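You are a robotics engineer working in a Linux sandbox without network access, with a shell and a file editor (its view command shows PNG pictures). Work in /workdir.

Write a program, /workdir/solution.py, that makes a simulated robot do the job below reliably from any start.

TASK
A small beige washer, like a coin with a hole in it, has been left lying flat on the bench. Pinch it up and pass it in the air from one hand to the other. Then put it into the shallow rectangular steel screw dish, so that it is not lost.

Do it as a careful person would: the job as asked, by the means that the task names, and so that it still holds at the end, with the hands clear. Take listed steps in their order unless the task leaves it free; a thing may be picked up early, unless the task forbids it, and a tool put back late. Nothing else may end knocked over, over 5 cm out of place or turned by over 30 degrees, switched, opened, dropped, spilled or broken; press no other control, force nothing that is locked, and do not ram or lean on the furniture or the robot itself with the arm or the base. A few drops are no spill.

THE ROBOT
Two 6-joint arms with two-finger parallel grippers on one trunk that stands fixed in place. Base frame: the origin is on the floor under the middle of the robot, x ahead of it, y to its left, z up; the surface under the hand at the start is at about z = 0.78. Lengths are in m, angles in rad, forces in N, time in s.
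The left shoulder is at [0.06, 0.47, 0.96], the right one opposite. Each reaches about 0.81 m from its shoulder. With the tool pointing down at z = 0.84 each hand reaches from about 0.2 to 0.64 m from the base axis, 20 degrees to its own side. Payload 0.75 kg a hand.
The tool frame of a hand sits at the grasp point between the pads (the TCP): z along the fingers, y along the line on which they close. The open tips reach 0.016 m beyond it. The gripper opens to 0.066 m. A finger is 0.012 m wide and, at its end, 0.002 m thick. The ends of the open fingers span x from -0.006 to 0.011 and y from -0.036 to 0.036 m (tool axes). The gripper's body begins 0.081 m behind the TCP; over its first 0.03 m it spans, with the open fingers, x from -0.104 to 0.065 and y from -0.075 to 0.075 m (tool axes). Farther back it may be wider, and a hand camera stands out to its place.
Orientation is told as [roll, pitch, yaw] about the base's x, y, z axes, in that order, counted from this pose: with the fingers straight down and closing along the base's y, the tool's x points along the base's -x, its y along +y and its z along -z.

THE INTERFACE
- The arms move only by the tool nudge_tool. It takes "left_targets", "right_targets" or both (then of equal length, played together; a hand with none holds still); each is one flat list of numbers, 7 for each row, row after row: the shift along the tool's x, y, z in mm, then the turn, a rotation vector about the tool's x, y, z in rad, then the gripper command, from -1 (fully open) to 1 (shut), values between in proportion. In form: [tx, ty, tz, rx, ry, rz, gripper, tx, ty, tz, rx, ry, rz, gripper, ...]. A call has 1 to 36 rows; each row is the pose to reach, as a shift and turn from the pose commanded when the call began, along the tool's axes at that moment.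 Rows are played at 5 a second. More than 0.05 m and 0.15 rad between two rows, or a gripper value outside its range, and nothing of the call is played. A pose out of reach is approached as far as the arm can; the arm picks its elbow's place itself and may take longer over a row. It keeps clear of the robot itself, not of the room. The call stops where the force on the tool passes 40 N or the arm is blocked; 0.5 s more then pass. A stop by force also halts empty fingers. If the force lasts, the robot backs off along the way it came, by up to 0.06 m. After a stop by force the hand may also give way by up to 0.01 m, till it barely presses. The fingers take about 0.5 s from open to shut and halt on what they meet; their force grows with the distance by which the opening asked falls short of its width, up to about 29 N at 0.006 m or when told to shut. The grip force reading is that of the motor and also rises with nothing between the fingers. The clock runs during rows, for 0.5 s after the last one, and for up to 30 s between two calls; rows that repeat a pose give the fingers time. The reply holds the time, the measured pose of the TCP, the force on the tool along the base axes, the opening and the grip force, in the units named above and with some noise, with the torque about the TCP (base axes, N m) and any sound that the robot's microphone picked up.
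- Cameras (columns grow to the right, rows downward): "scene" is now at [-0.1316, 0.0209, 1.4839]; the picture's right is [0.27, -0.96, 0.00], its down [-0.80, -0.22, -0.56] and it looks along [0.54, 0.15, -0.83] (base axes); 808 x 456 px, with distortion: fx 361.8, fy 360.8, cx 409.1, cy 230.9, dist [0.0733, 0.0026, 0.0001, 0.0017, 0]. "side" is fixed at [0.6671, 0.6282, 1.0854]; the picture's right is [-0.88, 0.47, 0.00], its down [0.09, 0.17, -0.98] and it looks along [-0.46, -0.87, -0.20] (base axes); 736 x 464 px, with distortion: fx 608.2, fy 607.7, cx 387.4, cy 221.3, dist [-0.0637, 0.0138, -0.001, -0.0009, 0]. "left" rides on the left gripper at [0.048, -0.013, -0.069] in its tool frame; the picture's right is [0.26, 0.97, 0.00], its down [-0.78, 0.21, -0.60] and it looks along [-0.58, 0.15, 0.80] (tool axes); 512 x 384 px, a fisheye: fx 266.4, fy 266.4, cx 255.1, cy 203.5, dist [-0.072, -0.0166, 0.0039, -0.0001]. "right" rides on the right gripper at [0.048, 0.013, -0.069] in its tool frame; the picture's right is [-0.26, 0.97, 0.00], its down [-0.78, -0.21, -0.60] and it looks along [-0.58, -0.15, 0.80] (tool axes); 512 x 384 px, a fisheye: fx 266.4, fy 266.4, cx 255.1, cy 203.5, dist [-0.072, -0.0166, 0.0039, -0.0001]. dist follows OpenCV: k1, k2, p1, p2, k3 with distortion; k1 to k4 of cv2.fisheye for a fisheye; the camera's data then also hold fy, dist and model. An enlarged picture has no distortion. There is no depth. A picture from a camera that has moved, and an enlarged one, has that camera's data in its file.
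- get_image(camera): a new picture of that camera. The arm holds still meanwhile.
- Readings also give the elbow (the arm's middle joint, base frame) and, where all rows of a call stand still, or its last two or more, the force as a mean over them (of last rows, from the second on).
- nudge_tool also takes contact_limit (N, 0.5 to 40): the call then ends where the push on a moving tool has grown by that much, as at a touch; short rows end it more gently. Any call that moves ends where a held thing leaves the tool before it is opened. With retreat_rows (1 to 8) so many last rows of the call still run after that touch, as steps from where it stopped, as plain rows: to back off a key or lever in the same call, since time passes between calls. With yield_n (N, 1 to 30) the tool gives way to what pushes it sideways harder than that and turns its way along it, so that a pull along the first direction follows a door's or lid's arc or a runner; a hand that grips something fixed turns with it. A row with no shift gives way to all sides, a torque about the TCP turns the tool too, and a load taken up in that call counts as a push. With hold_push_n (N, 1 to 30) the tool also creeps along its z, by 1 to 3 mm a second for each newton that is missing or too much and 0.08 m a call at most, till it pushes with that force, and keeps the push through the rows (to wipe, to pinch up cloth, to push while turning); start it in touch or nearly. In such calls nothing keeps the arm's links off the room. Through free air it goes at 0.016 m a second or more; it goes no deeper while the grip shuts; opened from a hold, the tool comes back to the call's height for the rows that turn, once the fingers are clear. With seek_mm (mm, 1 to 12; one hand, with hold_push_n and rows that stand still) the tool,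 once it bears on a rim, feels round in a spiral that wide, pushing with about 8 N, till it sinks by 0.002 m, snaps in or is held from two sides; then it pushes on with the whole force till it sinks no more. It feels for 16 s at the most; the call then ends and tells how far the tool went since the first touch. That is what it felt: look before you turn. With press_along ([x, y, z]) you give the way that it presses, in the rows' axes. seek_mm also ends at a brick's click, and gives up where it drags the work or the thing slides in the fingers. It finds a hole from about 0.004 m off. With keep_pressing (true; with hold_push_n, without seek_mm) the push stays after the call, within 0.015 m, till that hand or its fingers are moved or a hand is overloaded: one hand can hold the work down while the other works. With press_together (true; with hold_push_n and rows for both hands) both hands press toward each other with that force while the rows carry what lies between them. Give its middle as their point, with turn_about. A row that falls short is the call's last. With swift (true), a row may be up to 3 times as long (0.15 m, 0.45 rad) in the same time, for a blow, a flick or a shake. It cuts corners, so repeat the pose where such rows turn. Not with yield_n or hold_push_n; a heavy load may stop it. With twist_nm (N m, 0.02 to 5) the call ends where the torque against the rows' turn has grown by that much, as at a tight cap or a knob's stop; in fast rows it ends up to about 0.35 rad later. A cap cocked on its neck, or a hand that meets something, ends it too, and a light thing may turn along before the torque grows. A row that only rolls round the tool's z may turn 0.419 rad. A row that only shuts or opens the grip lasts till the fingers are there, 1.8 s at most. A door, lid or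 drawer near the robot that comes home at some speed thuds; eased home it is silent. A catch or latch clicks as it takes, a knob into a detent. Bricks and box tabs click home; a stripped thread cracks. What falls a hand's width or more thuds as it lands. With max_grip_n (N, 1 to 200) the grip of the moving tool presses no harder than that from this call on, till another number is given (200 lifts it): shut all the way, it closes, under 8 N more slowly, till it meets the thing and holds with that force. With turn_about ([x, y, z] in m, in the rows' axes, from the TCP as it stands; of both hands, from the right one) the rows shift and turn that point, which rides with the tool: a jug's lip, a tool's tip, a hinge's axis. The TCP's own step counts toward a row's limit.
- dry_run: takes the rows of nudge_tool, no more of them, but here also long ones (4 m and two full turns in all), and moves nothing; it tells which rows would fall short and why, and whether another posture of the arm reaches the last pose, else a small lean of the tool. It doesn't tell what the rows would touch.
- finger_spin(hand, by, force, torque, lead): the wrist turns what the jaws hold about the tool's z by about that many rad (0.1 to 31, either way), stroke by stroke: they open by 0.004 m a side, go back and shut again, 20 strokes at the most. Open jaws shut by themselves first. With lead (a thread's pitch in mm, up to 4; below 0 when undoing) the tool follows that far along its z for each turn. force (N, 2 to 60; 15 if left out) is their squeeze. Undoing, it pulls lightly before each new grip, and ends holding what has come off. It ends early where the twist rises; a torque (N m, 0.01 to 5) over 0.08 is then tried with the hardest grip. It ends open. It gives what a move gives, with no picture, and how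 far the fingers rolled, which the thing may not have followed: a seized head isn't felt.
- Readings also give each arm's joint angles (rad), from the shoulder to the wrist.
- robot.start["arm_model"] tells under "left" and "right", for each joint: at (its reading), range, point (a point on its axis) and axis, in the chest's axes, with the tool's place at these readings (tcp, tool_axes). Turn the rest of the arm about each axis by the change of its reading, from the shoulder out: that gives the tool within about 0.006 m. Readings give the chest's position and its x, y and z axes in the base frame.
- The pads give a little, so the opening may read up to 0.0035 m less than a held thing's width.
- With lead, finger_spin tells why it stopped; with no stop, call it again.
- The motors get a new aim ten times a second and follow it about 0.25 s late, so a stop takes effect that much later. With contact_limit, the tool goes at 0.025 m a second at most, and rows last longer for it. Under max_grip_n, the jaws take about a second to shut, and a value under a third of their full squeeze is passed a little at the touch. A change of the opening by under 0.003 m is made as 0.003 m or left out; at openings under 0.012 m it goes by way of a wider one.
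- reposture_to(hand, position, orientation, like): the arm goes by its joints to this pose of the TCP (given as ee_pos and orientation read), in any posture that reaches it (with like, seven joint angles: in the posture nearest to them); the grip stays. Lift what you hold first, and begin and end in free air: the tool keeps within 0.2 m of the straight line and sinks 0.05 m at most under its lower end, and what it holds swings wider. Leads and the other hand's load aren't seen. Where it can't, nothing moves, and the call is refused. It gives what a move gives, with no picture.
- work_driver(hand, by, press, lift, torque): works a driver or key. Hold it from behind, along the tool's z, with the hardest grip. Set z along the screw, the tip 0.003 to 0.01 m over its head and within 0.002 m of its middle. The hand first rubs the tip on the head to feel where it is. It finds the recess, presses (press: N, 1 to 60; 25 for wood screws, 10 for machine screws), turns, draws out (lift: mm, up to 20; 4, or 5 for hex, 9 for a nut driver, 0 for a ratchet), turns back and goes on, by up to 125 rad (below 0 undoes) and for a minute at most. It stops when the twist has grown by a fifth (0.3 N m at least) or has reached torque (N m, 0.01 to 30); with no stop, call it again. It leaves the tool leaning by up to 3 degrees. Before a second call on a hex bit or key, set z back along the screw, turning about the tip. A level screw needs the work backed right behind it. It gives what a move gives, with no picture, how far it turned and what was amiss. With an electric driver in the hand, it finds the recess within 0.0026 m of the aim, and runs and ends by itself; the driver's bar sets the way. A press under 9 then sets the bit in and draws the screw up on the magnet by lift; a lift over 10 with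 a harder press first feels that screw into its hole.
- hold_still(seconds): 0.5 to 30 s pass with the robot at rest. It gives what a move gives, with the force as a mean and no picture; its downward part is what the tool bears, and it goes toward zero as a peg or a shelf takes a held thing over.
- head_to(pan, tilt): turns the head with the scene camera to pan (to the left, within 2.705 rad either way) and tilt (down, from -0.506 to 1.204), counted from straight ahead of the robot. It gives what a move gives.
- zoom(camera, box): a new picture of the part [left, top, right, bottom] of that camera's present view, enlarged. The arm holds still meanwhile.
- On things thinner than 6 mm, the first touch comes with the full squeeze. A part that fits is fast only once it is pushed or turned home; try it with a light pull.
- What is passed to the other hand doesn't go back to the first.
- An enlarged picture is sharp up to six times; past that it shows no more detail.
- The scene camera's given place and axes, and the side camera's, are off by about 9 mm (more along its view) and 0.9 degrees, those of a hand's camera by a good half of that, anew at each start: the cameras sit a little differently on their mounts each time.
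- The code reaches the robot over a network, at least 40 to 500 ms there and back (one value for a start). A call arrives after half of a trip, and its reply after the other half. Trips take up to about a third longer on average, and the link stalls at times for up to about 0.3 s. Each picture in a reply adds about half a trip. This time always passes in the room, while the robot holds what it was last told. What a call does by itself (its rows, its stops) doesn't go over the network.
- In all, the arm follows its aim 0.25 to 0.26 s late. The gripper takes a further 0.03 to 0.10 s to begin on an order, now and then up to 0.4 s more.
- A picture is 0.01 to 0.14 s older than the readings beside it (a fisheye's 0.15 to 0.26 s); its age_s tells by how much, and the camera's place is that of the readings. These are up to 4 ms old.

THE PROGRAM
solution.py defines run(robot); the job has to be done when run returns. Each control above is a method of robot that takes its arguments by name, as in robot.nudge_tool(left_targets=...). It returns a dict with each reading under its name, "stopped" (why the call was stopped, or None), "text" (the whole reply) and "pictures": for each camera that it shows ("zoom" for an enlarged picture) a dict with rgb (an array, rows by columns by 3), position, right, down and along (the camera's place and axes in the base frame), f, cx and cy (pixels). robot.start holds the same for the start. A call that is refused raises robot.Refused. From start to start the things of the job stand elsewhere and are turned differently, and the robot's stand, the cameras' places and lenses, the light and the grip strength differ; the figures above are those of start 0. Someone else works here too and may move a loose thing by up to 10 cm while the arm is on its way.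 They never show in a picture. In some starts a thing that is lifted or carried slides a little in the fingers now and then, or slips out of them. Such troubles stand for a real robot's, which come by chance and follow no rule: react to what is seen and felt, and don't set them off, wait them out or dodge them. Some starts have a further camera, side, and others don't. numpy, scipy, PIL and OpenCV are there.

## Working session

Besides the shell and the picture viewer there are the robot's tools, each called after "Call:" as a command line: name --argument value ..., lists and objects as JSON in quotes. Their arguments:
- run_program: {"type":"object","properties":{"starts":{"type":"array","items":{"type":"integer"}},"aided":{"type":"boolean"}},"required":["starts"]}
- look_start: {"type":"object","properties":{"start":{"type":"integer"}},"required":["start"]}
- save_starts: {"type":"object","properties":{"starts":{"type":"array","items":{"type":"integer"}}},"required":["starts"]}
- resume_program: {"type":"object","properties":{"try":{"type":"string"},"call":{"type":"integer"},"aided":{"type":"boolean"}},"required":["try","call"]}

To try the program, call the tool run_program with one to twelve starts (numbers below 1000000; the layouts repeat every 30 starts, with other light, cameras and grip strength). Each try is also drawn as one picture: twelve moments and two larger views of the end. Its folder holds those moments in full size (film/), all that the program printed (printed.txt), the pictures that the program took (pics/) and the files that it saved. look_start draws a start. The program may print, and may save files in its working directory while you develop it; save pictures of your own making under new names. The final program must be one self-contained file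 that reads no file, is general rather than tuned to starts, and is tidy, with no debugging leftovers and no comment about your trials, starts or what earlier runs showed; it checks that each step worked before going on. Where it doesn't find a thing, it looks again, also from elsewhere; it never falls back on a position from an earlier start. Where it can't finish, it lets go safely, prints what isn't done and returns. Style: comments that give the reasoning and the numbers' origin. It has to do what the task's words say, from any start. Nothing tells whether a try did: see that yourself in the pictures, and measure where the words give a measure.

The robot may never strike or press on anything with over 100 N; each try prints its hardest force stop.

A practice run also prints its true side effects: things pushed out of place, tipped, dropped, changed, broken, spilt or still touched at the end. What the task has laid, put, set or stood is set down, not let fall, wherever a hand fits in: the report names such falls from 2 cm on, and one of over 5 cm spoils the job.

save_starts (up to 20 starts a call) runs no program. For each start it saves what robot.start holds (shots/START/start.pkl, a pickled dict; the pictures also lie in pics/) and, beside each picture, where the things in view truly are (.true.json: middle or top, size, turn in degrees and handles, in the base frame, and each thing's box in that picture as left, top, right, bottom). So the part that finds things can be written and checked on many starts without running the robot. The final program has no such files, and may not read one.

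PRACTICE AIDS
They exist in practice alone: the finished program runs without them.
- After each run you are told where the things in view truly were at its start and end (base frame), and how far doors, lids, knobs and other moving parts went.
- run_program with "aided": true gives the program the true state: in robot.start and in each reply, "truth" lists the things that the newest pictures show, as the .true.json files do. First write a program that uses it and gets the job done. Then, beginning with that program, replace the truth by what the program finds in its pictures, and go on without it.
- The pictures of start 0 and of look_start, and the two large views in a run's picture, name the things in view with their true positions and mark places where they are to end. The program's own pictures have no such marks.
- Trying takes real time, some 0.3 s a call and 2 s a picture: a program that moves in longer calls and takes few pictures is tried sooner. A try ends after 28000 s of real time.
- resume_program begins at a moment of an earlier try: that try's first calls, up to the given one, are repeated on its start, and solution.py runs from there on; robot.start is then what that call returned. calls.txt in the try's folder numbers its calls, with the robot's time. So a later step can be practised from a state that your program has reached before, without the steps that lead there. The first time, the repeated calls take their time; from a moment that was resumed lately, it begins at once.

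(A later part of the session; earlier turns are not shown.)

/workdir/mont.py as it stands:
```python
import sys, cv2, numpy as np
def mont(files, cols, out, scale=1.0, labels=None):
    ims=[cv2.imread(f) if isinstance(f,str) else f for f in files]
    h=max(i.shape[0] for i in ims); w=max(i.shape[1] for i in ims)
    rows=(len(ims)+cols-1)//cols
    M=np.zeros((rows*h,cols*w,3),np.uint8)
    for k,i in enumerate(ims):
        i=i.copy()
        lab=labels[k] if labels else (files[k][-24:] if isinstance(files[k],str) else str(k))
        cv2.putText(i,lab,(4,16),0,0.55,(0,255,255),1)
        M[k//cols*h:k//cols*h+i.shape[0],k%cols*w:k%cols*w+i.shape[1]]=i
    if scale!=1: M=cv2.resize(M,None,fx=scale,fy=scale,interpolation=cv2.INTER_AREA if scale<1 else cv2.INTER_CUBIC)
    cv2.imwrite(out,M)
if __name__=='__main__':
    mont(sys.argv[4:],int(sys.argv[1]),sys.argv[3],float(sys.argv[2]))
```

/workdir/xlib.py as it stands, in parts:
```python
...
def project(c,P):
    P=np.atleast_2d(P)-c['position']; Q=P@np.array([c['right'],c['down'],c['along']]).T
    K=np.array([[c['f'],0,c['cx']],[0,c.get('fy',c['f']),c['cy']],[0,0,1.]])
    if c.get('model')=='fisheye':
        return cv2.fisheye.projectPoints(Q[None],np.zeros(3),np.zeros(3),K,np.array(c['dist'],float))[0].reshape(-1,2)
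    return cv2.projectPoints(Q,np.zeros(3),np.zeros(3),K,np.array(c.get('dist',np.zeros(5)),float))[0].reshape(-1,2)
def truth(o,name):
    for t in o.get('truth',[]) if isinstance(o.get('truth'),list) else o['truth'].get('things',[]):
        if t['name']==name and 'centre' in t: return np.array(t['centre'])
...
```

Call:
run_program --starts '[2,3,7,8,9,15]' --aided true

```text
start 2: the program ran to its end; ended at 33 s after 30 calls; force stops 0; side effects: none; picture: runs/007_start2/film.png
truly, at the start (base frame, m): washer middle [0.379, 0.011, 0.781], turned -48.0 degrees; screw dish top [0.49, 0.0, 0.783], turned -90.0 degrees; fan rotor middle [0.397, -0.26, 0.885], turned to -0.0 degrees (shut 0.0, open 360.0); scorched fuse middle [0.321, -0.13, 0.783], turned -60.0 degrees; battery middle [0.3, -0.062, 0.787], turned 5.0 degrees; fume fan switch middle [0.359, -0.215, 0.802], turned to -12.0 degrees (shut -12.0, open 12.0); fume fan middle [0.4, -0.26, 0.867], turned -90.0 degrees; battery middle [0.3, 0.012, 0.787], turned -10.0 degrees; screw dish middle [0.49, 0.0, 0.787], turned -90.0 degrees; bench power supply switch middle [0.564, -0.224, 0.814], turned to -12.0 degrees (shut -12.0, open 12.0); fume fan plug middle [0.44, -0.403, 0.88], turned 180.0 degrees; black test lead middle [0.349, 0.189, 0.789]; voltage dial middle [0.556, -0.278, 0.813], turned to 0.0 degrees (shut 0.0, open 270.0); fume fan cord middle [0.429, -0.37, 0.802]; soldering iron cord middle [0.623, -0.081, 0.785]; red test lead middle [0.317, 0.319, 0.793]
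truly, at the end (base frame, m): washer middle [0.379, 0.011, 0.781], turned -48.0 degrees; screw dish top [0.49, 0.0, 0.783], turned -90.0 degrees; battery middle [0.3, -0.062, 0.787], turned 5.0 degrees; battery middle [0.3, 0.012, 0.787], turned -10.0 degrees; screw dish middle [0.49, 0.0, 0.787], turned -90.0 degrees; scorched fuse middle [0.321, -0.13, 0.783], turned -60.0 degrees; fume fan switch middle [0.359, -0.215, 0.802], turned to -12.0 degrees (shut -12.0, open 12.0); fan rotor middle [0.397, -0.26, 0.885], turned to -0.0 degrees (shut 0.0, open 360.0); fume fan middle [0.4, -0.26, 0.867], turned -90.0 degrees; black test lead middle [0.349, 0.189, 0.789]; black meter plug middle [0.338, 0.358, 0.812], turned -84.0 degrees; red meter plug middle [0.351, 0.359, 0.812], turned -84.0 degrees; soldering iron cord middle [0.623, -0.081, 0.785]; red test lead middle [0.317, 0.319, 0.793]; bench power supply switch middle [0.564, -0.224, 0.814], turned to -12.0 degrees (shut -12.0, open 12.0); multimeter dial middle [0.381, 0.388, 0.81], turned to 0.0 degrees (shut 0.0, open 324.0)
truly, parts that move: fan rotor turns from 0 (shut) to 360 (open) degrees: -0 at the start, -0 to -0 on the way, -0 at the end; fume fan switch turns from -12 (shut) to 12 (open) degrees: -12 at the start, -12 to -12 on the way, -12 at the end; bench power supply switch turns from -12 (shut) to 12 (open) degrees: -12 at the start, -12 to -12 on the way, -12 at the end; voltage dial turns from 0 (shut) to 270 (open) degrees: 0 at the start, 0 to 0 on the way, 0 at the end; multimeter dial turns from 0 (shut) to 324 (open) degrees: 0 at the start, 0 to 0 on the way, 0 at the end
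moved [0. 0. 0.]

start 3: the program ran to its end; ended at 33 s after 30 calls; force stops 0; side effects: none; picture: runs/007_start3/film.png
truly, at the start (base frame, m): washer middle [0.354, -0.065, 0.781], turned 173.0 degrees; screw dish top [0.49, 0.0, 0.783], turned -90.0 degrees; fan rotor middle [0.397, -0.26, 0.885], turned to -0.0 degrees (shut 0.0, open 360.0); battery middle [0.3, 0.012, 0.787], turned -10.0 degrees; black test lead middle [0.349, 0.189, 0.789]; fume fan middle [0.4, -0.26, 0.867], turned -90.0 degrees; fume fan switch middle [0.359, -0.215, 0.802], turned to -12.0 degrees (shut -12.0, open 12.0); scorched fuse middle [0.321, -0.13, 0.783], turned -60.0 degrees; battery middle [0.3, -0.062, 0.787], turned 5.0 degrees; screw dish middle [0.49, 0.0, 0.787], turned -90.0 degrees; red test lead middle [0.317, 0.319, 0.793]; black test probe middle [0.511, 0.26, 0.785], turned -148.0 degrees; fork terminal middle [0.46, 0.292, 0.785], turned -90.0 degrees; fume fan plug middle [0.44, -0.403, 0.88], turned 180.0 degrees; black meter plug middle [0.338, 0.358, 0.812], turned -84.0 degrees; red meter plug middle [0.351, 0.359, 0.812], turned -84.0 degrees
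truly, at the end (base frame, m): washer middle [0.354, -0.065, 0.781], turned 173.0 degrees; screw dish top [0.49, 0.0, 0.783], turned -90.0 degrees; battery middle [0.3, 0.012, 0.787], turned -10.0 degrees; screw dish middle [0.49, 0.0, 0.787], turned -90.0 degrees; battery middle [0.3, -0.062, 0.787], turned 5.0 degrees; black test lead middle [0.349, 0.189, 0.789]; fan rotor middle [0.397, -0.26, 0.885], turned to -0.0 degrees (shut 0.0, open 360.0); scorched fuse middle [0.321, -0.13, 0.783], turned -60.0 degrees; fume fan middle [0.4, -0.26, 0.867], turned -90.0 degrees; fume fan plug middle [0.44, -0.403, 0.88], turned 180.0 degrees; fume fan switch middle [0.359, -0.215, 0.802], turned to -12.0 degrees (shut -12.0, open 12.0); pliers middle [0.607, 0.135, 0.788], turned -98.0 degrees; black test probe middle [0.511, 0.26, 0.785], turned -148.0 degrees; soldering iron cord middle [0.623, -0.081, 0.785]; fork terminal middle [0.46, 0.292, 0.785], turned -90.0 degrees; red test lead middle [0.317, 0.319, 0.793]
truly, parts that move: fan rotor turns from 0 (shut) to 360 (open) degrees: -0 at the start, -0 to -0 on the way, -0 at the end; fume fan switch turns from -12 (shut) to 12 (open) degrees: -12 at the start, -12 to -12 on the way, -12 at the end; multimeter dial turns from 0 (shut) to 324 (open) degrees: 0 at the start, 0 to 0 on the way, 0 at the end; bench power supply switch turns from -12 (shut) to 12 (open) degrees: -12 at the start, -12 to -12 on the way, -12 at the end; voltage dial turns from 0 (shut) to 270 (open) degrees: 0 at the start, 0 to 0 on the way, 0 at the end
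moved [0. 0. 0.]

start 7: the program ran to its end; ended at 27 s after 30 calls; force stops 0; side effects: none; picture: runs/007_start7/film.png
truly, at the start (base frame, m): washer middle [0.415, -0.041, 0.781], turned -82.0 degrees; screw dish top [0.49, 0.0, 0.783], turned -90.0 degrees; fan rotor middle [0.397, -0.26, 0.885], turned to -0.0 degrees (shut 0.0, open 360.0); fume fan middle [0.4, -0.26, 0.867], turned -90.0 degrees; black test lead middle [0.349, 0.189, 0.789]; fume fan switch middle [0.359, -0.215, 0.802], turned to -12.0 degrees (shut -12.0, open 12.0); black test probe middle [0.511, 0.26, 0.785], turned -148.0 degrees; fork terminal middle [0.46, 0.292, 0.785], turned -90.0 degrees; scorched fuse middle [0.321, -0.13, 0.783], turned -60.0 degrees; red test lead middle [0.317, 0.319, 0.793]; fume fan plug middle [0.44, -0.403, 0.88], turned 180.0 degrees; red meter plug middle [0.351, 0.359, 0.812], turned -84.0 degrees; black meter plug middle [0.338, 0.358, 0.812], turned -84.0 degrees; battery middle [0.3, 0.012, 0.787], turned -10.0 degrees; battery middle [0.3, -0.062, 0.787], turned 5.0 degrees; multimeter dial middle [0.381, 0.388, 0.81], turned to 0.0 degrees (shut 0.0, open 324.0)
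truly, at the end (base frame, m): washer middle [0.415, -0.041, 0.781], turned -82.0 degrees; screw dish top [0.49, 0.0, 0.783], turned -90.0 degrees; battery middle [0.3, 0.012, 0.787], turned -10.0 degrees; screw dish middle [0.49, 0.0, 0.787], turned -90.0 degrees; battery middle [0.3, -0.062, 0.787], turned 5.0 degrees; black test lead middle [0.349, 0.189, 0.789]; fan rotor middle [0.397, -0.26, 0.885], turned to -0.0 degrees (shut 0.0, open 360.0); scorched fuse middle [0.321, -0.13, 0.783], turned -60.0 degrees; fume fan middle [0.4, -0.26, 0.867], turned -90.0 degrees; fume fan switch middle [0.359, -0.215, 0.802], turned to -12.0 degrees (shut -12.0, open 12.0); fume fan plug middle [0.44, -0.403, 0.88], turned 180.0 degrees; pliers middle [0.607, 0.135, 0.788], turned -98.0 degrees; black test probe middle [0.511, 0.26, 0.785], turned -148.0 degrees; soldering iron cord middle [0.623, -0.081, 0.785]; fork terminal middle [0.46, 0.292, 0.785], turned -90.0 degrees; red test lead middle [0.317, 0.319, 0.793]
truly, parts that move: fan rotor turns from 0 (shut) to 360 (open) degrees: -0 at the start, -0 to -0 on the way, -0 at the end; fume fan switch turns from -12 (shut) to 12 (open) degrees: -12 at the start, -12 to -12 on the way, -12 at the end; multimeter dial turns from 0 (shut) to 324 (open) degrees: 0 at the start, 0 to 0 on the way, 0 at the end; bench power supply switch turns from -12 (shut) to 12 (open) degrees: -12 at the start, -12 to -12 on the way, -12 at the end; voltage dial turns from 0 (shut) to 270 (open) degrees: 0 at the start, 0 to 0 on the way, 0 at the end
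moved [0. 0. 0.]

start 8: the program ran to its end; ended at 33 s after 30 calls; force stops 0; side effects: none; picture: runs/007_start8/film.png
truly, at the start (base frame, m): washer middle [0.398, 0.063, 0.781], turned -97.0 degrees; screw dish top [0.49, 0.05, 0.783], turned -90.0 degrees; fan rotor middle [0.397, -0.21, 0.885], turned to -0.0 degrees (shut 0.0, open 360.0); fume fan middle [0.4, -0.21, 0.867], turned -90.0 degrees; fume fan switch middle [0.359, -0.165, 0.802], turned to -12.0 degrees (shut -12.0, open 12.0); black test lead middle [0.349, 0.239, 0.789]; scorched fuse middle [0.321, -0.08, 0.783], turned -60.0 degrees; battery middle [0.3, 0.062, 0.787], turned -10.0 degrees; battery middle [0.3, -0.012, 0.787], turned 5.0 degrees; screw dish middle [0.49, 0.05, 0.787], turned -90.0 degrees; red test lead middle [0.317, 0.369, 0.793]; fume fan plug middle [0.44, -0.353, 0.88], turned -180.0 degrees; bench power supply switch middle [0.564, -0.174, 0.814], turned to -12.0 degrees (shut -12.0, open 12.0); black meter plug middle [0.338, 0.408, 0.812], turned -84.0 degrees; red meter plug middle [0.351, 0.409, 0.812], turned -84.0 degrees; black test probe middle [0.511, 0.31, 0.785], turned -148.0 degrees
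truly, at the end (base frame, m): washer middle [0.398, 0.063, 0.781], turned -97.0 degrees; screw dish top [0.49, 0.05, 0.783], turned -90.0 degrees; battery middle [0.3, -0.012, 0.787], turned 5.0 degrees; scorched fuse middle [0.321, -0.08, 0.783], turned -60.0 degrees; fan rotor middle [0.397, -0.21, 0.885], turned to -0.0 degrees (shut 0.0, open 360.0); fume fan switch middle [0.359, -0.165, 0.802], turned to -12.0 degrees (shut -12.0, open 12.0); battery middle [0.3, 0.062, 0.787], turned -10.0 degrees; screw dish middle [0.49, 0.05, 0.787], turned -90.0 degrees; fume fan middle [0.4, -0.21, 0.867], turned -90.0 degrees; bench power supply switch middle [0.564, -0.174, 0.814], turned to -12.0 degrees (shut -12.0, open 12.0); soldering iron cord middle [0.623, -0.031, 0.785]; voltage dial middle [0.556, -0.228, 0.813], turned to 0.0 degrees (shut 0.0, open 270.0); black test lead middle [0.349, 0.239, 0.789]; black meter plug middle [0.338, 0.408, 0.812], turned -84.0 degrees; red test lead middle [0.317, 0.369, 0.793]; red meter plug middle [0.351, 0.409, 0.812], turned -84.0 degrees
truly, parts that move: fan rotor turns from 0 (shut) to 360 (open) degrees: -0 at the start, -0 to -0 on the way, -0 at the end; fume fan switch turns from -12 (shut) to 12 (open) degrees: -12 at the start, -12 to -12 on the way, -12 at the end; bench power supply switch turns from -12 (shut) to 12 (open) degrees: -12 at the start, -12 to -12 on the way, -12 at the end; multimeter dial turns from 0 (shut) to 324 (open) degrees: 0 at the start, 0 to 0 on the way, 0 at the end; voltage dial turns from 0 (shut) to 270 (open) degrees: 0 at the start, 0 to 0 on the way, 0 at the end
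moved [0. 0. 0.]

start 9: the program ran to its end; ended at 31 s after 30 calls; force stops 0; side effects: none; picture: runs/007_start9/film.png
truly, at the start (base frame, m): washer middle [0.476, 0.105, 0.781], turned 6.0 degrees; screw dish top [0.49, 0.0, 0.783], turned -90.0 degrees; fan rotor middle [0.397, -0.26, 0.885], turned to -0.0 degrees (shut 0.0, open 360.0); battery middle [0.3, -0.062, 0.787], turned 5.0 degrees; scorched fuse middle [0.321, -0.13, 0.783], turned -60.0 degrees; fume fan switch middle [0.359, -0.215, 0.802], turned to -12.0 degrees (shut -12.0, open 12.0); fume fan middle [0.4, -0.26, 0.867], turned -90.0 degrees; battery middle [0.3, 0.012, 0.787], turned -10.0 degrees; screw dish middle [0.49, 0.0, 0.787], turned -90.0 degrees; black test lead middle [0.349, 0.189, 0.789]; bench power supply switch middle [0.564, -0.224, 0.814], turned to -12.0 degrees (shut -12.0, open 12.0); fume fan plug middle [0.44, -0.403, 0.88], turned 180.0 degrees; voltage dial middle [0.556, -0.278, 0.813], turned to 0.0 degrees (shut 0.0, open 270.0); red test lead middle [0.317, 0.319, 0.793]; black meter plug middle [0.338, 0.358, 0.812], turned -84.0 degrees; red meter plug middle [0.351, 0.359, 0.812], turned -84.0 degrees
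truly, at the end (base frame, m): washer middle [0.548, 0.121, 0.781], turned 11.0 degrees; screw dish top [0.49, 0.0, 0.783], turned -90.0 degrees; battery middle [0.3, -0.062, 0.787], turned 5.0 degrees; battery middle [0.3, 0.012, 0.787], turned -10.0 degrees; scorched fuse middle [0.321, -0.13, 0.783], turned -60.0 degrees; screw dish middle [0.49, 0.0, 0.787], turned -90.0 degrees; fume fan switch middle [0.359, -0.215, 0.802], turned to -12.0 degrees (shut -12.0, open 12.0); fan rotor middle [0.397, -0.26, 0.885], turned to -0.0 degrees (shut 0.0, open 360.0); fume fan middle [0.4, -0.26, 0.867], turned -90.0 degrees; black test lead middle [0.349, 0.189, 0.789]; bench power supply switch middle [0.564, -0.224, 0.814], turned to -12.0 degrees (shut -12.0, open 12.0); soldering iron cord middle [0.623, -0.081, 0.785]; black meter plug middle [0.338, 0.358, 0.812], turned -84.0 degrees; red meter plug middle [0.351, 0.359, 0.812], turned -84.0 degrees; red test lead middle [0.317, 0.319, 0.793]; multimeter dial middle [0.381, 0.388, 0.81], turned to 0.0 degrees (shut 0.0, open 324.0)
truly, parts that move: fan rotor turns from 0 (shut) to 360 (open) degrees: -0 at the start, -0 to -0 on the way, -0 at the end; fume fan switch turns from -12 (shut) to 12 (open) degrees: -12 at the start, -12 to -12 on the way, -12 at the end; bench power supply switch turns from -12 (shut) to 12 (open) degrees: -12 at the start, -12 to -12 on the way, -12 at the end; voltage dial turns from 0 (shut) to 270 (open) degrees: 0 at the start, 0 to 0 on the way, 0 at the end; multimeter dial turns from 0 (shut) to 324 (open) degrees: 0 at the start, 0 to 0 on the way, 0 at the end
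moved [0. 0. 0.]

start 15: the program ran to its end; ended at 32 s after 30 calls; force stops 0; side effects: none; picture: runs/007_start15/film.png
truly, at the start (base frame, m): washer middle [0.318, -0.05, 0.781], turned 161.0 degrees; screw dish top [0.44, -0.05, 0.783], turned -90.0 degrees; fan rotor middle [0.347, -0.31, 0.885], turned to -0.0 degrees (shut 0.0, open 360.0); black test lead middle [0.299, 0.139, 0.789]; fume fan middle [0.35, -0.31, 0.867], turned -90.0 degrees; battery middle [0.25, -0.038, 0.787], turned -10.0 degrees; screw dish middle [0.44, -0.05, 0.787], turned -90.0 degrees; fume fan switch middle [0.309, -0.265, 0.802], turned to -12.0 degrees (shut -12.0, open 12.0); black test probe middle [0.461, 0.21, 0.785], turned -148.0 degrees; fork terminal middle [0.41, 0.242, 0.785], turned -90.0 degrees; fume fan plug middle [0.39, -0.453, 0.88], turned -180.0 degrees; scorched fuse middle [0.271, -0.18, 0.783], turned -60.0 degrees; battery middle [0.25, -0.112, 0.787], turned 5.0 degrees; bench power supply switch middle [0.514, -0.274, 0.814], turned to -12.0 degrees (shut -12.0, open 12.0); red test lead middle [0.267, 0.269, 0.793]; pliers middle [0.557, 0.085, 0.788], turned -98.0 degrees
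truly, at the end (base frame, m): washer middle [0.318, -0.05, 0.781], turned 161.0 degrees; screw dish top [0.44, -0.05, 0.783], turned -90.0 degrees; screw dish middle [0.44, -0.05, 0.787], turned -90.0 degrees; black test lead middle [0.299, 0.139, 0.789]; fan rotor middle [0.347, -0.31, 0.885], turned to -0.0 degrees (shut 0.0, open 360.0); battery middle [0.25, -0.038, 0.787], turned -10.0 degrees; pliers middle [0.557, 0.085, 0.788], turned -98.0 degrees; battery middle [0.25, -0.112, 0.787], turned 5.0 degrees; black test probe middle [0.461, 0.21, 0.785], turned -148.0 degrees; fume fan middle [0.35, -0.31, 0.867], turned -90.0 degrees; fork terminal middle [0.41, 0.242, 0.785], turned -90.0 degrees; fume fan switch middle [0.309, -0.265, 0.802], turned to -12.0 degrees (shut -12.0, open 12.0); scorched fuse middle [0.271, -0.18, 0.783], turned -60.0 degrees; fume fan plug middle [0.39, -0.453, 0.88], turned -180.0 degrees; soldering iron cord middle [0.573, -0.131, 0.785]; red test lead middle [0.267, 0.269, 0.793]
truly, parts that move: fan rotor turns from 0 (shut) to 360 (open) degrees: -0 at the start, -0 to -0 on the way, -0 at the end; fume fan switch turns from -12 (shut) to 12 (open) degrees: -12 at the start, -12 to -12 on the way, -12 at the end; bench power supply switch turns from -12 (shut) to 12 (open) degrees: -12 at the start, -12 to -12 on the way, -12 at the end; multimeter dial turns from 0 (shut) to 324 (open) degrees: 0 at the start, 0 to 0 on the way, 0 at the end; voltage dial turns from 0 (shut) to 270 (open) degrees: 0 at the start, 0 to 0 on the way, 0 at the end
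moved [0. 0. 0.]
```

```bash
cd /workdir; cat > ld.py <<'E'
import pickle,cv2,numpy as np
from mont import mont
def pics(run,tag=None):
    out=[]
    for name,t,k,o in pickle.load(open(f'runs/{run}/log.pkl','rb')):
        for c,p in o.get('pictures',{}).items():
            if tag is None or t in tag: out.append((t,k.get('camera'),p,o))
    return out
def bgr(p): return np.ascontiguousarray(p['rgb'][...,::-1])
E
python3 -c "
from ld import *
I=[];L=[]
for s in (2,3,7,8,15):
    for t,c,p,o in pics(f'007_start{s}',('z100','z70','z50','z35')): I.append(bgr(p));L.append(f'{s} {c} {t}')
mont(I,4,'v/a.png',0.7,L)
I=[];L=[]
for s in (2,3,7,8,9,15):
    for t,c,p,o in pics(f'007_start{s}',('wide',)): I.append(bgr(p));L.append(f'{s} {c} {t} {p[\"f\"]}')
mont(I,2,'v/b.png',1,L)
"
```

```text
(no output)
```

View /workdir/v/a.png

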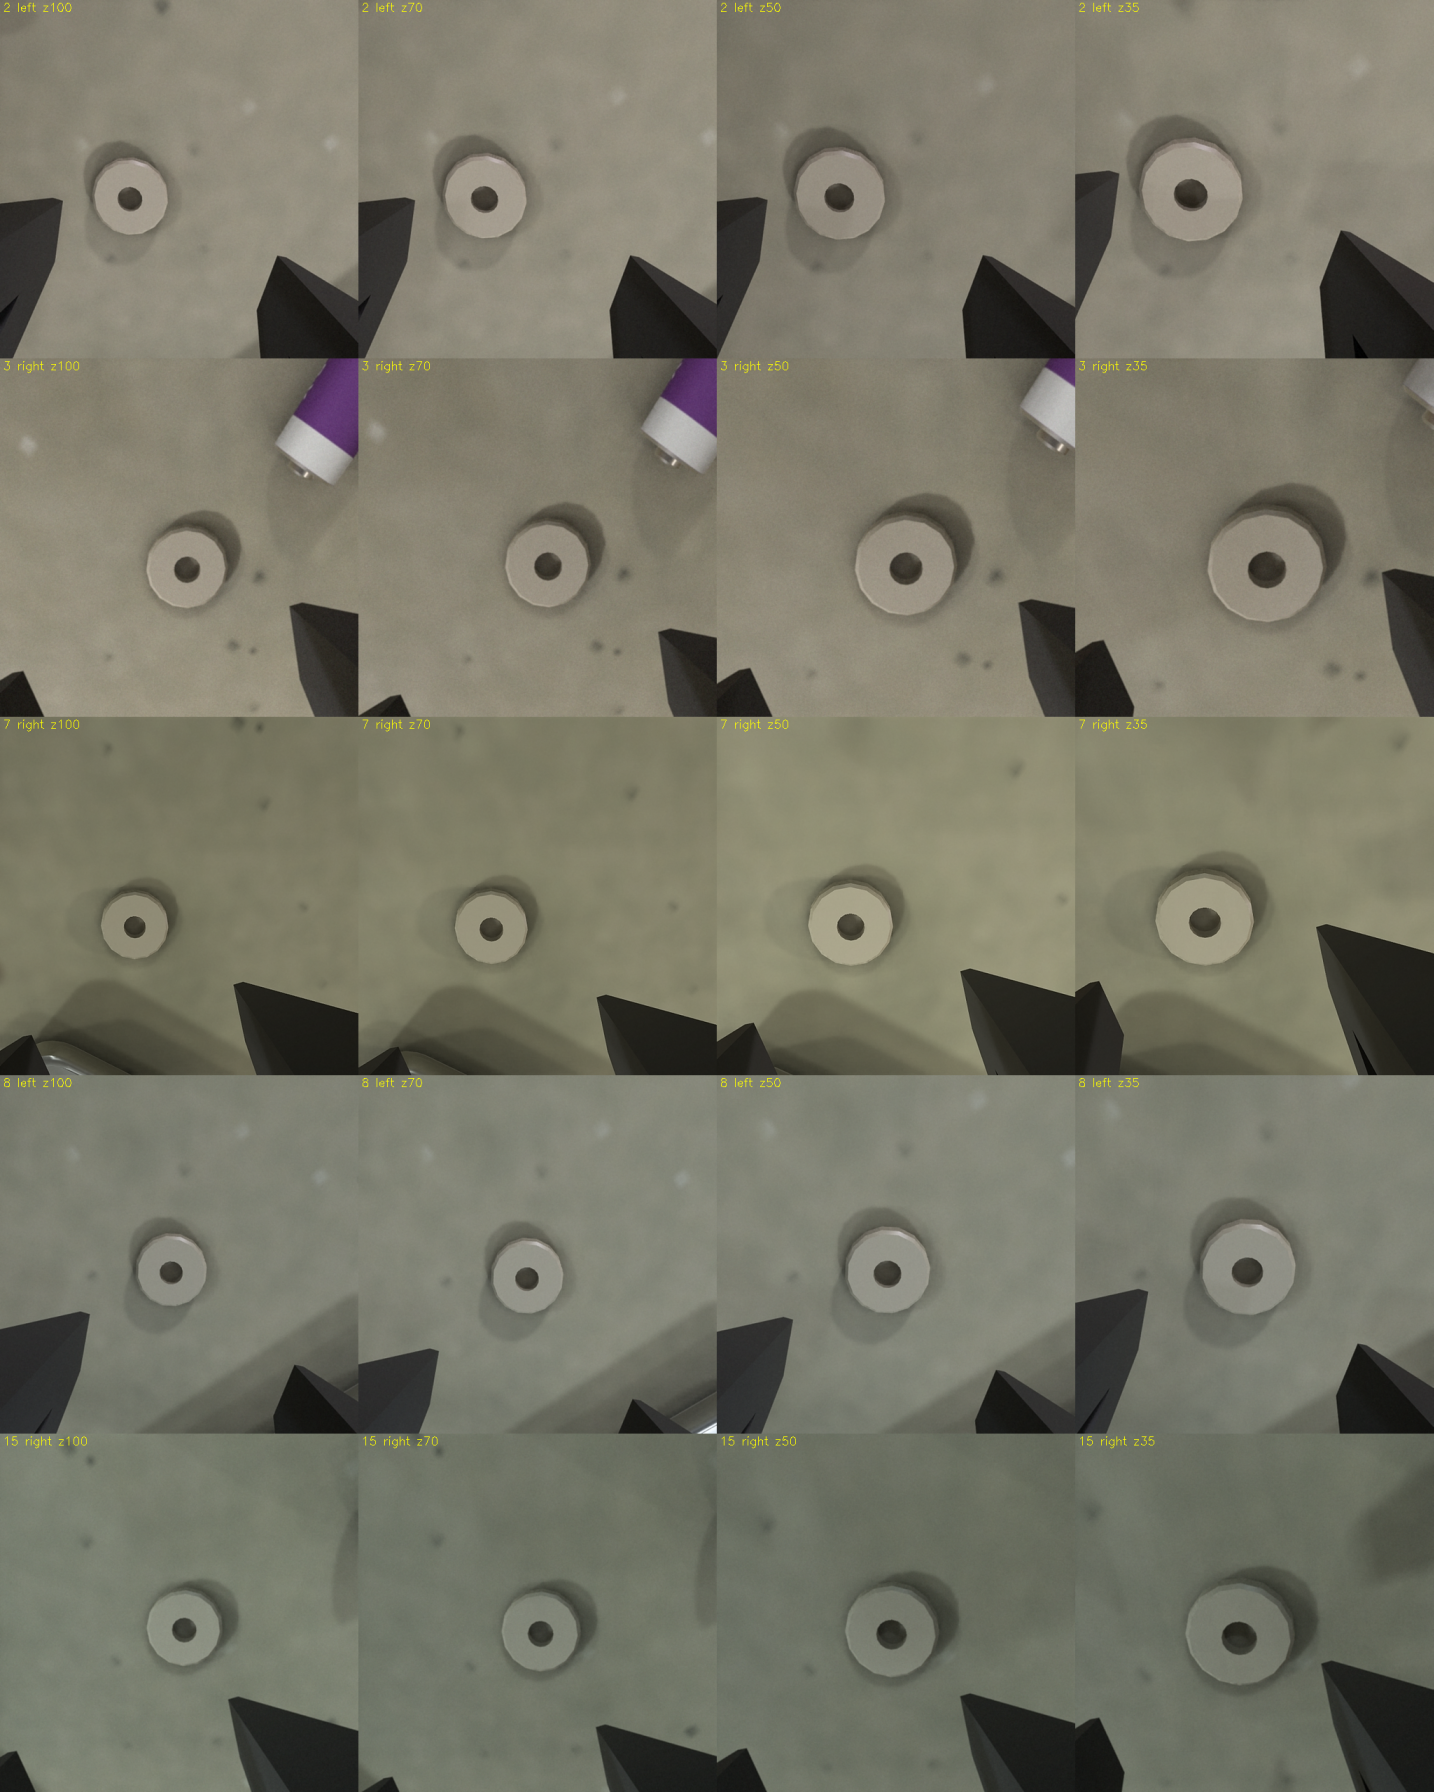

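View /workdir/v/b.png

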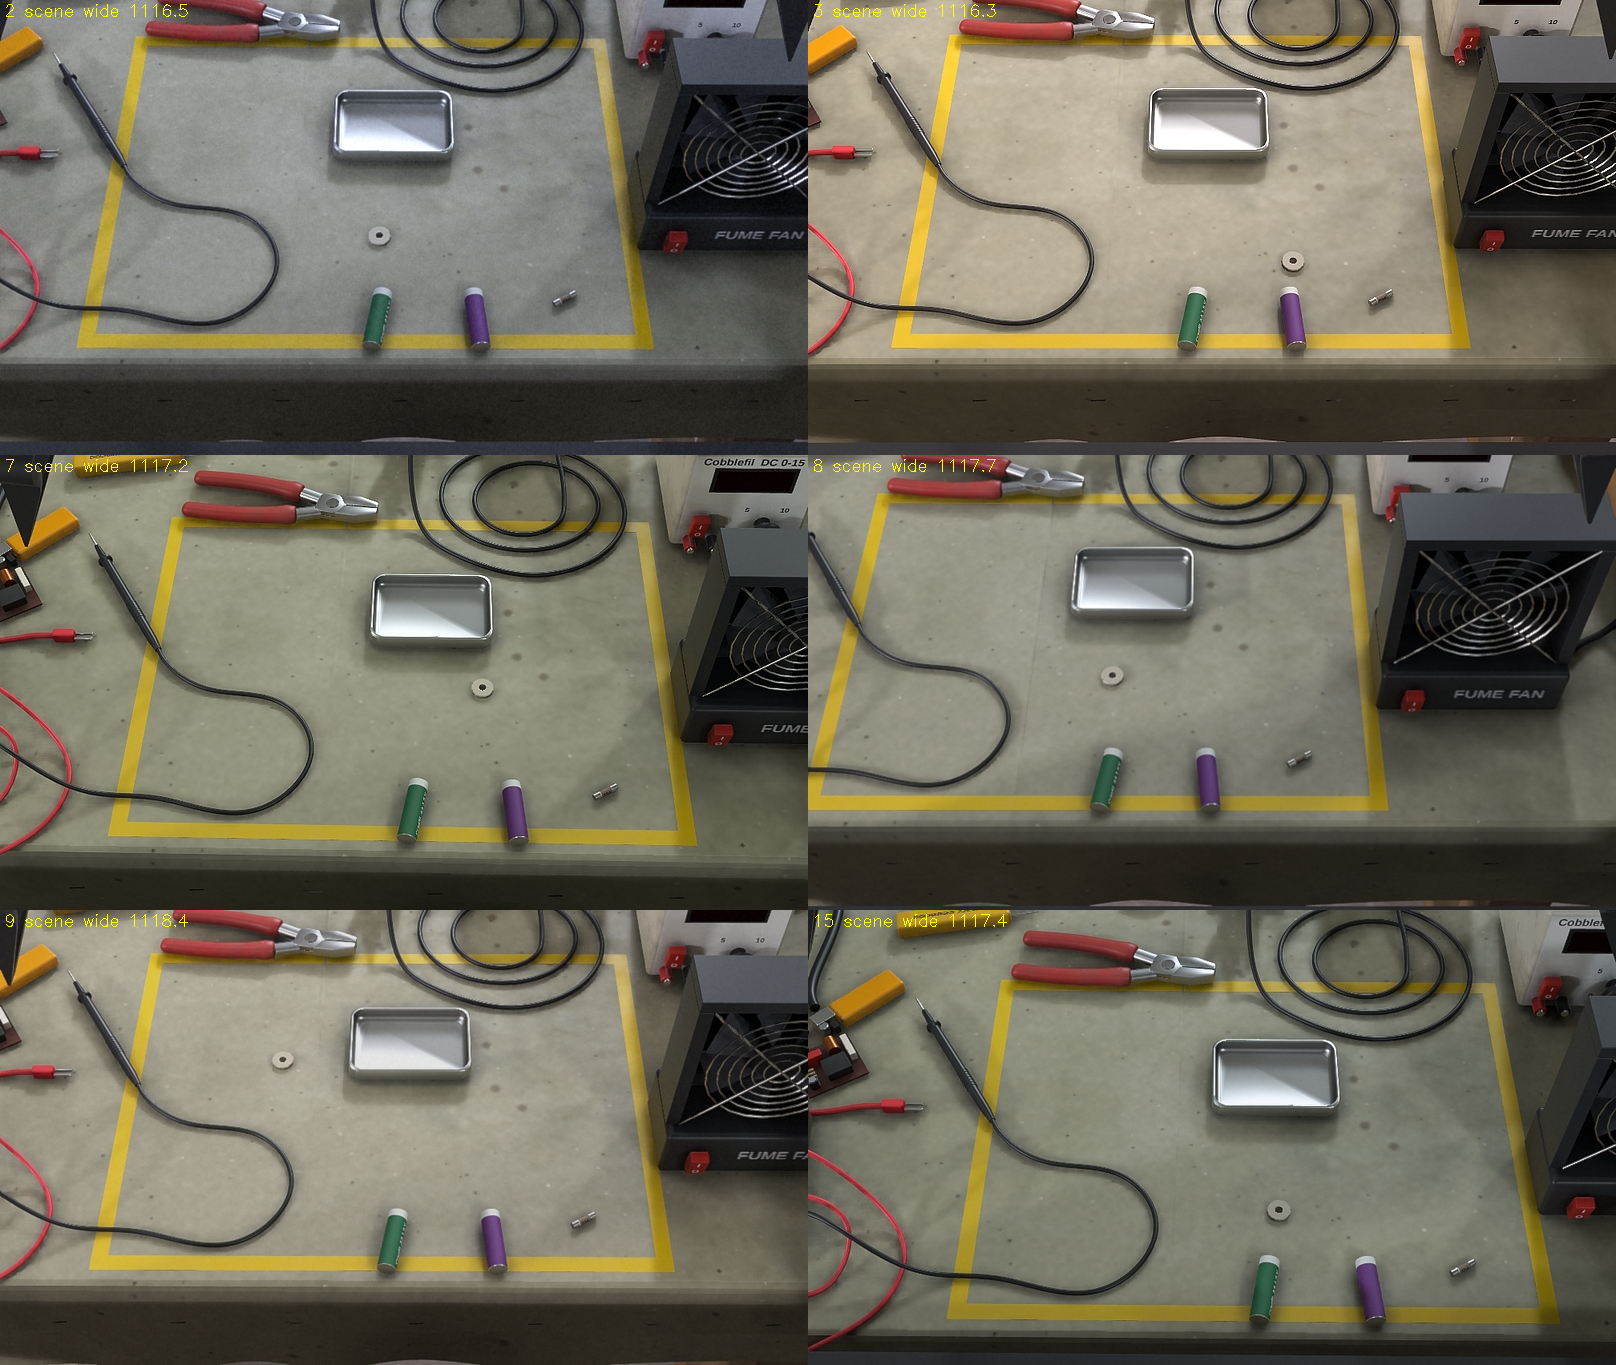

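```bash
cd /workdir; python3 -c "
from ld import *
I=[]
for s,(u,v) in zip((2,3,7,8,15),((168,275),(273,298),(185,290),(246,276),(235,286))):
    for t,c,p,o in pics(f'007_start{s}',('z35',)):
        im=bgr(p)[v-100:v+100,u-100:u+100]; I.append(cv2.resize(im,None,fx=2.5,fy=2.5,interpolation=cv2.INTER_CUBIC)); print(p['f'])
im=cv2.imread('runs/003_start0/pics/016_zoom.png')[230:330,235:335]; I.append(cv2.resize(im,None,fx=5,fy=5,interpolation=cv2.INTER_CUBIC))
mont(I,3,'v/a.png',1)
"
```

```text
911.7
910.0
917.0
908.2
910.0
```

View /workdir/v/a.png

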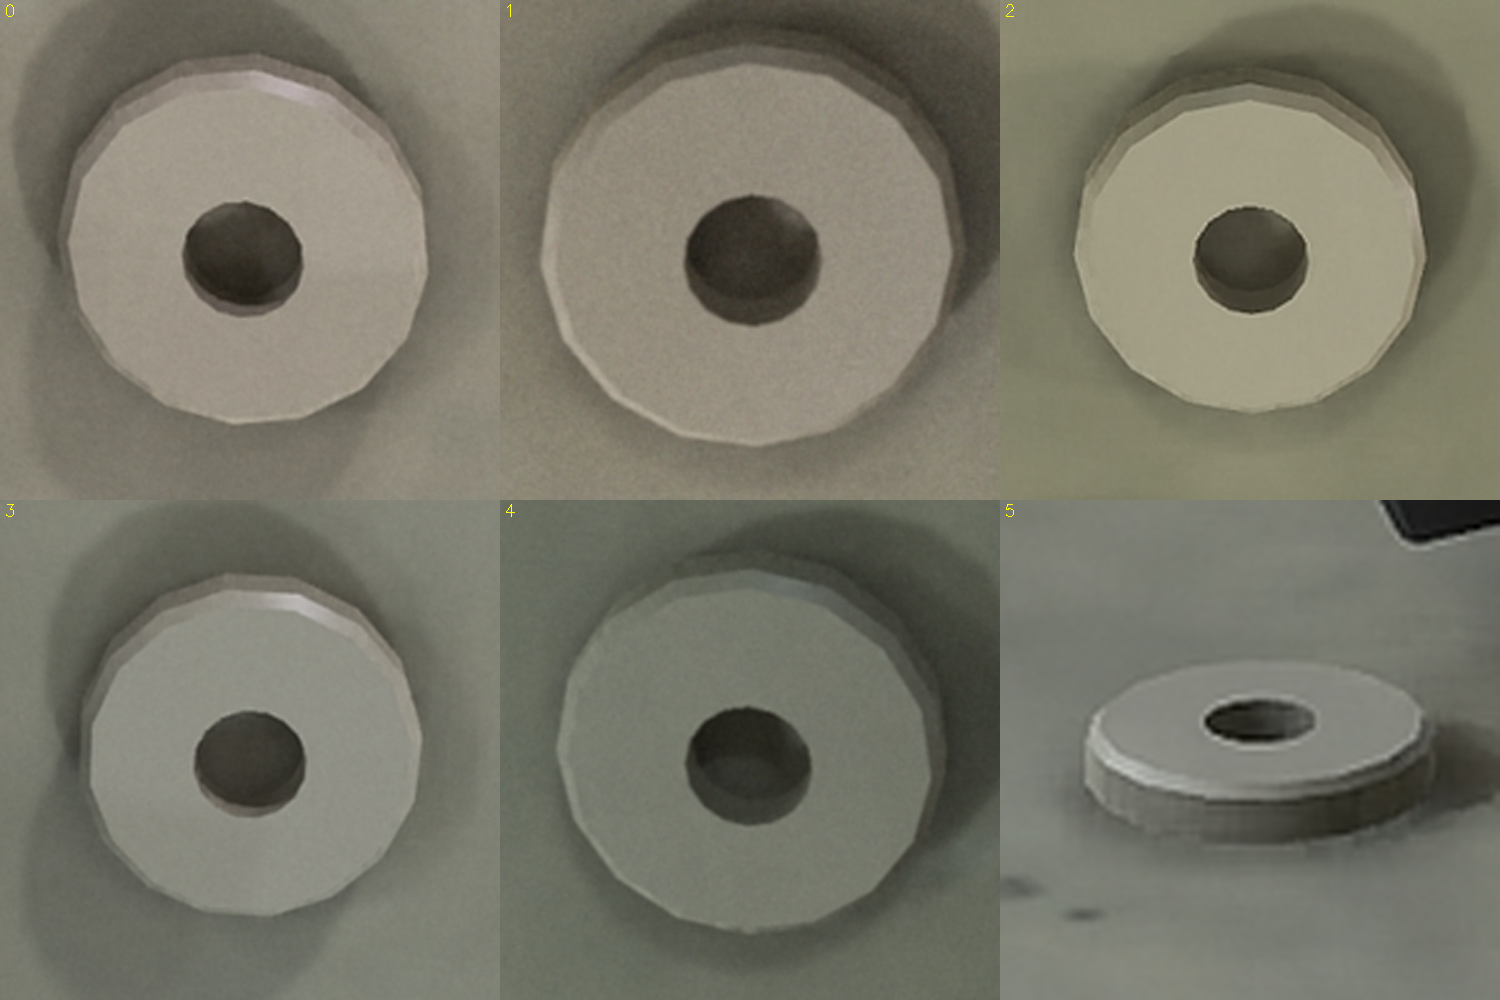

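```bash
cd /workdir; cat > vis0.py <<'E'
exec(open('xlib.py').read())
from scipy import ndimage as ndi
from scipy.optimize import least_squares
def axes(c):
    return Rot.from_matrix(np.array([c['right'],c['down'],c['along']]).T).as_matrix()
def pin(c,Q): return Q[...,:2]/Q[...,2:]*c['f']+[c['cx'],c['cy']]
def unpin(c,uv): return np.concatenate([(uv-[c['cx'],c['cy']])/c['f'],np.ones(uv.shape[:-1]+(1,))],-1)
def basis(n):
    a=np.cross(n,[0,1,0.]);a/=np.linalg.norm(a); return a,np.cross(n,a)
def samp(g,uv): return ndi.map_coordinates(g,[uv[...,1],uv[...,0]],order=1,mode='nearest')
def edge(c,g,C,n,r,span,sign,N=96,dz=0):
    a,b=basis(n); t=np.arange(N)*2*np.pi/N; d=np.cos(t)[:,None]*a+np.sin(t)[:,None]*b
    rr=np.linspace(r-span,r+span,41)
    uv=pin(c,C+n*dz+d[:,None]*rr[None,:,None]); P=samp(g,uv); G=np.gradient(P,axis=1)
    G=G*sign if sign else np.abs(G)
    k=np.clip(G.argmax(1),1,39); i=np.arange(N); y0,y1,y2=G[i,k-1],G[i,k],G[i,k+1]
    kk=k+np.clip(0.5*(y0-y2)/np.minimum(y0-2*y1+y2,-1e-9),-1,1)
    re=rr[0]+kk*(rr[1]-rr[0]); ok=(k>1)&(k<39)
    return unpin(c,pin(c,C+n*dz+d*re[:,None]))[ok],y1[ok]/(rr[1]-rr[0])/1000,t[ok]
def radial(rays,C,n):
    P=rays*((C@n)/(rays@n))[:,None]; return np.linalg.norm(P-C,axis=1)
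def fit(sets,C,n,prior=0.1):
    a,b=basis(n)
    def un(x): m=n+a*x[3]+b*x[4]; return C+x[:3]/1000,m/np.linalg.norm(m)
    def f(x):
        C1,n1=un(x); return np.concatenate([(radial(r,C1,n1)-R)/s*w for r,R,s,w in sets]+[x[3:]/prior])
    r=least_squares(f,np.zeros(5),loss='soft_l1'); return (*un(r.x),r)
def hole0(c,g,d):
    rp=0.0029/d*c['f']; s=ndi.gaussian_filter(g,rp*1.6)-ndi.gaussian_filter(g,rp*0.5)
    dark=ndi.minimum_filter(ndi.gaussian_filter(g,rp*2),1)
    ring=np.min([ndi.shift(ndi.gaussian_filter(g,rp*.3),(2*rp*np.sin(t),2*rp*np.cos(t)),order=0,mode='nearest') for t in np.arange(8)*np.pi/4],0)-ndi.gaussian_filter(g,rp*0.5)
    v,u=np.unravel_index(ring.argmax(),g.shape); r=unpin(c,np.array([u,v],float)); return r*d
E
cat > a4.py <<'E'
exec(open('vis0.py').read())
from ld import *
np.set_printoptions(linewidth=220,suppress=True,precision=2)
for s in (2,3,7,8,15):
    for t,h,c,o in pics(f'007_start{s}',('z100','z70','z50','z35')):
        if t=='z100': W=truth(o,'washer'); W[2]=0.783
        A=axes(c); g=cv2.cvtColor(c['rgb'],cv2.COLOR_RGB2GRAY).astype(float)
        n=A.T@[0,0,1.]; C=hole0(c,g,(W-c['position'])@A[:,2]); g=ndi.gaussian_filter(g,0.8)
        for sp in (0.0015,0.0005,0.0005):
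            r,w,_=edge(c,g,C,n,0.0029,sp,1); C,n,res=fit([(r,0.0029,2e-5,1)],C,n)
        out='%d %s hole'%(s,t),(A@C+c['position']-W)*1000,np.degrees((A@n)[:2]),'rms %.3f'%(np.std(radial(r,C,n))*1000)
        r2,w2,t2=edge(c,g,C,n,0.0087,0.0007,0)
        print(*out,'outer',np.percentile(radial(r2,C,n)*1000,[10,30,50,70,90]))
E
python3 a4.py
```

```text
2 z100 hole [-9.39 -8.16  2.17] [-0.62  2.35] rms 0.033 outer [8.33 8.47 8.76 9.   9.13]
2 z70 hole [-9.48 -7.5   2.44] [-0.04  2.74] rms 0.032 outer [8.3  8.62 8.73 9.01 9.13]
2 z50 hole [-9.52 -7.05  2.6 ] [0.63 3.12] rms 0.027 outer [8.25 8.52 8.71 8.96 9.08]
2 z35 hole [-9.43 -6.68  2.58] [0.2  2.56] rms 0.023 outer [8.26 8.54 8.68 8.97 9.08]
3 z100 hole [-5.32 -1.21 18.85] [-2.5  -3.08] rms 0.040 outer [8.33 8.4  8.56 8.79 9.07]
3 z70 hole [-6.09 -2.29 18.51] [-3.38 -1.53] rms 0.034 outer [8.33 8.4  8.64 8.77 9.04]
3 z50 hole [-6.58 -2.88 19.97] [-0.97 -0.07] rms 0.025 outer [8.31 8.35 8.64 8.75 8.99]
3 z35 hole [-6.85 -3.03 19.69] [-1.64 -0.96] rms 0.022 outer [8.29 8.34 8.47 8.69 8.99]
7 z100 hole [ 7.83 -8.53 -1.31] [-2.78  1.69] rms 0.031 outer [8.23 8.51 8.68 8.82 8.98]
7 z70 hole [ 7.89 -8.28 -1.8 ] [-4.12  1.2 ] rms 0.042 outer [8.23 8.47 8.67 8.85 9.03]
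7 z50 hole [ 6.63 -7.22 -0.48] [-1.66  2.49] rms 0.028 outer [8.22 8.54 8.67 8.78 8.95]
7 z35 hole [ 6.09 -6.68 -1.09] [-1.74  3.19] rms 0.025 outer [8.26 8.55 8.64 8.82 9.05]
8 z100 hole [-1.82 -1.79 -2.45] [ 0.74 -0.32] rms 0.077 outer [8.3  8.66 8.76 8.99 9.1 ]
8 z70 hole [-1.21 -1.67 -3.94] [-0.19 -0.34] rms 0.078 outer [8.37 8.69 8.79 9.04 9.14]
8 z50 hole [-1.34 -0.97 -2.76] [-0.08  0.41] rms 0.069 outer [8.26 8.55 8.69 8.96 9.1 ]
8 z35 hole [-0.86 -0.88 -3.16] [-0.04  0.37] rms 0.107 outer [8.33 8.57 8.68 9.   9.14]
15 z100 hole [-4.53 -2.15  8.12] [ 2.56 -4.37] rms 0.039 outer [8.37 8.44 8.68 8.97 9.15]
15 z70 hole [-4.42 -2.61  8.34] [ 3.13 -3.51] rms 0.034 outer [8.33 8.44 8.66 8.91 9.13]
15 z50 hole [-2.34 -3.85  9.25] [ 3.94 -2.58] rms 0.026 outer [8.3  8.39 8.61 8.86 9.13]
15 z35 hole [-1.   -4.32  9.29] [ 4.06 -2.87] rms 0.022 outer [8.28 8.36 8.56 8.85 9.13]
```

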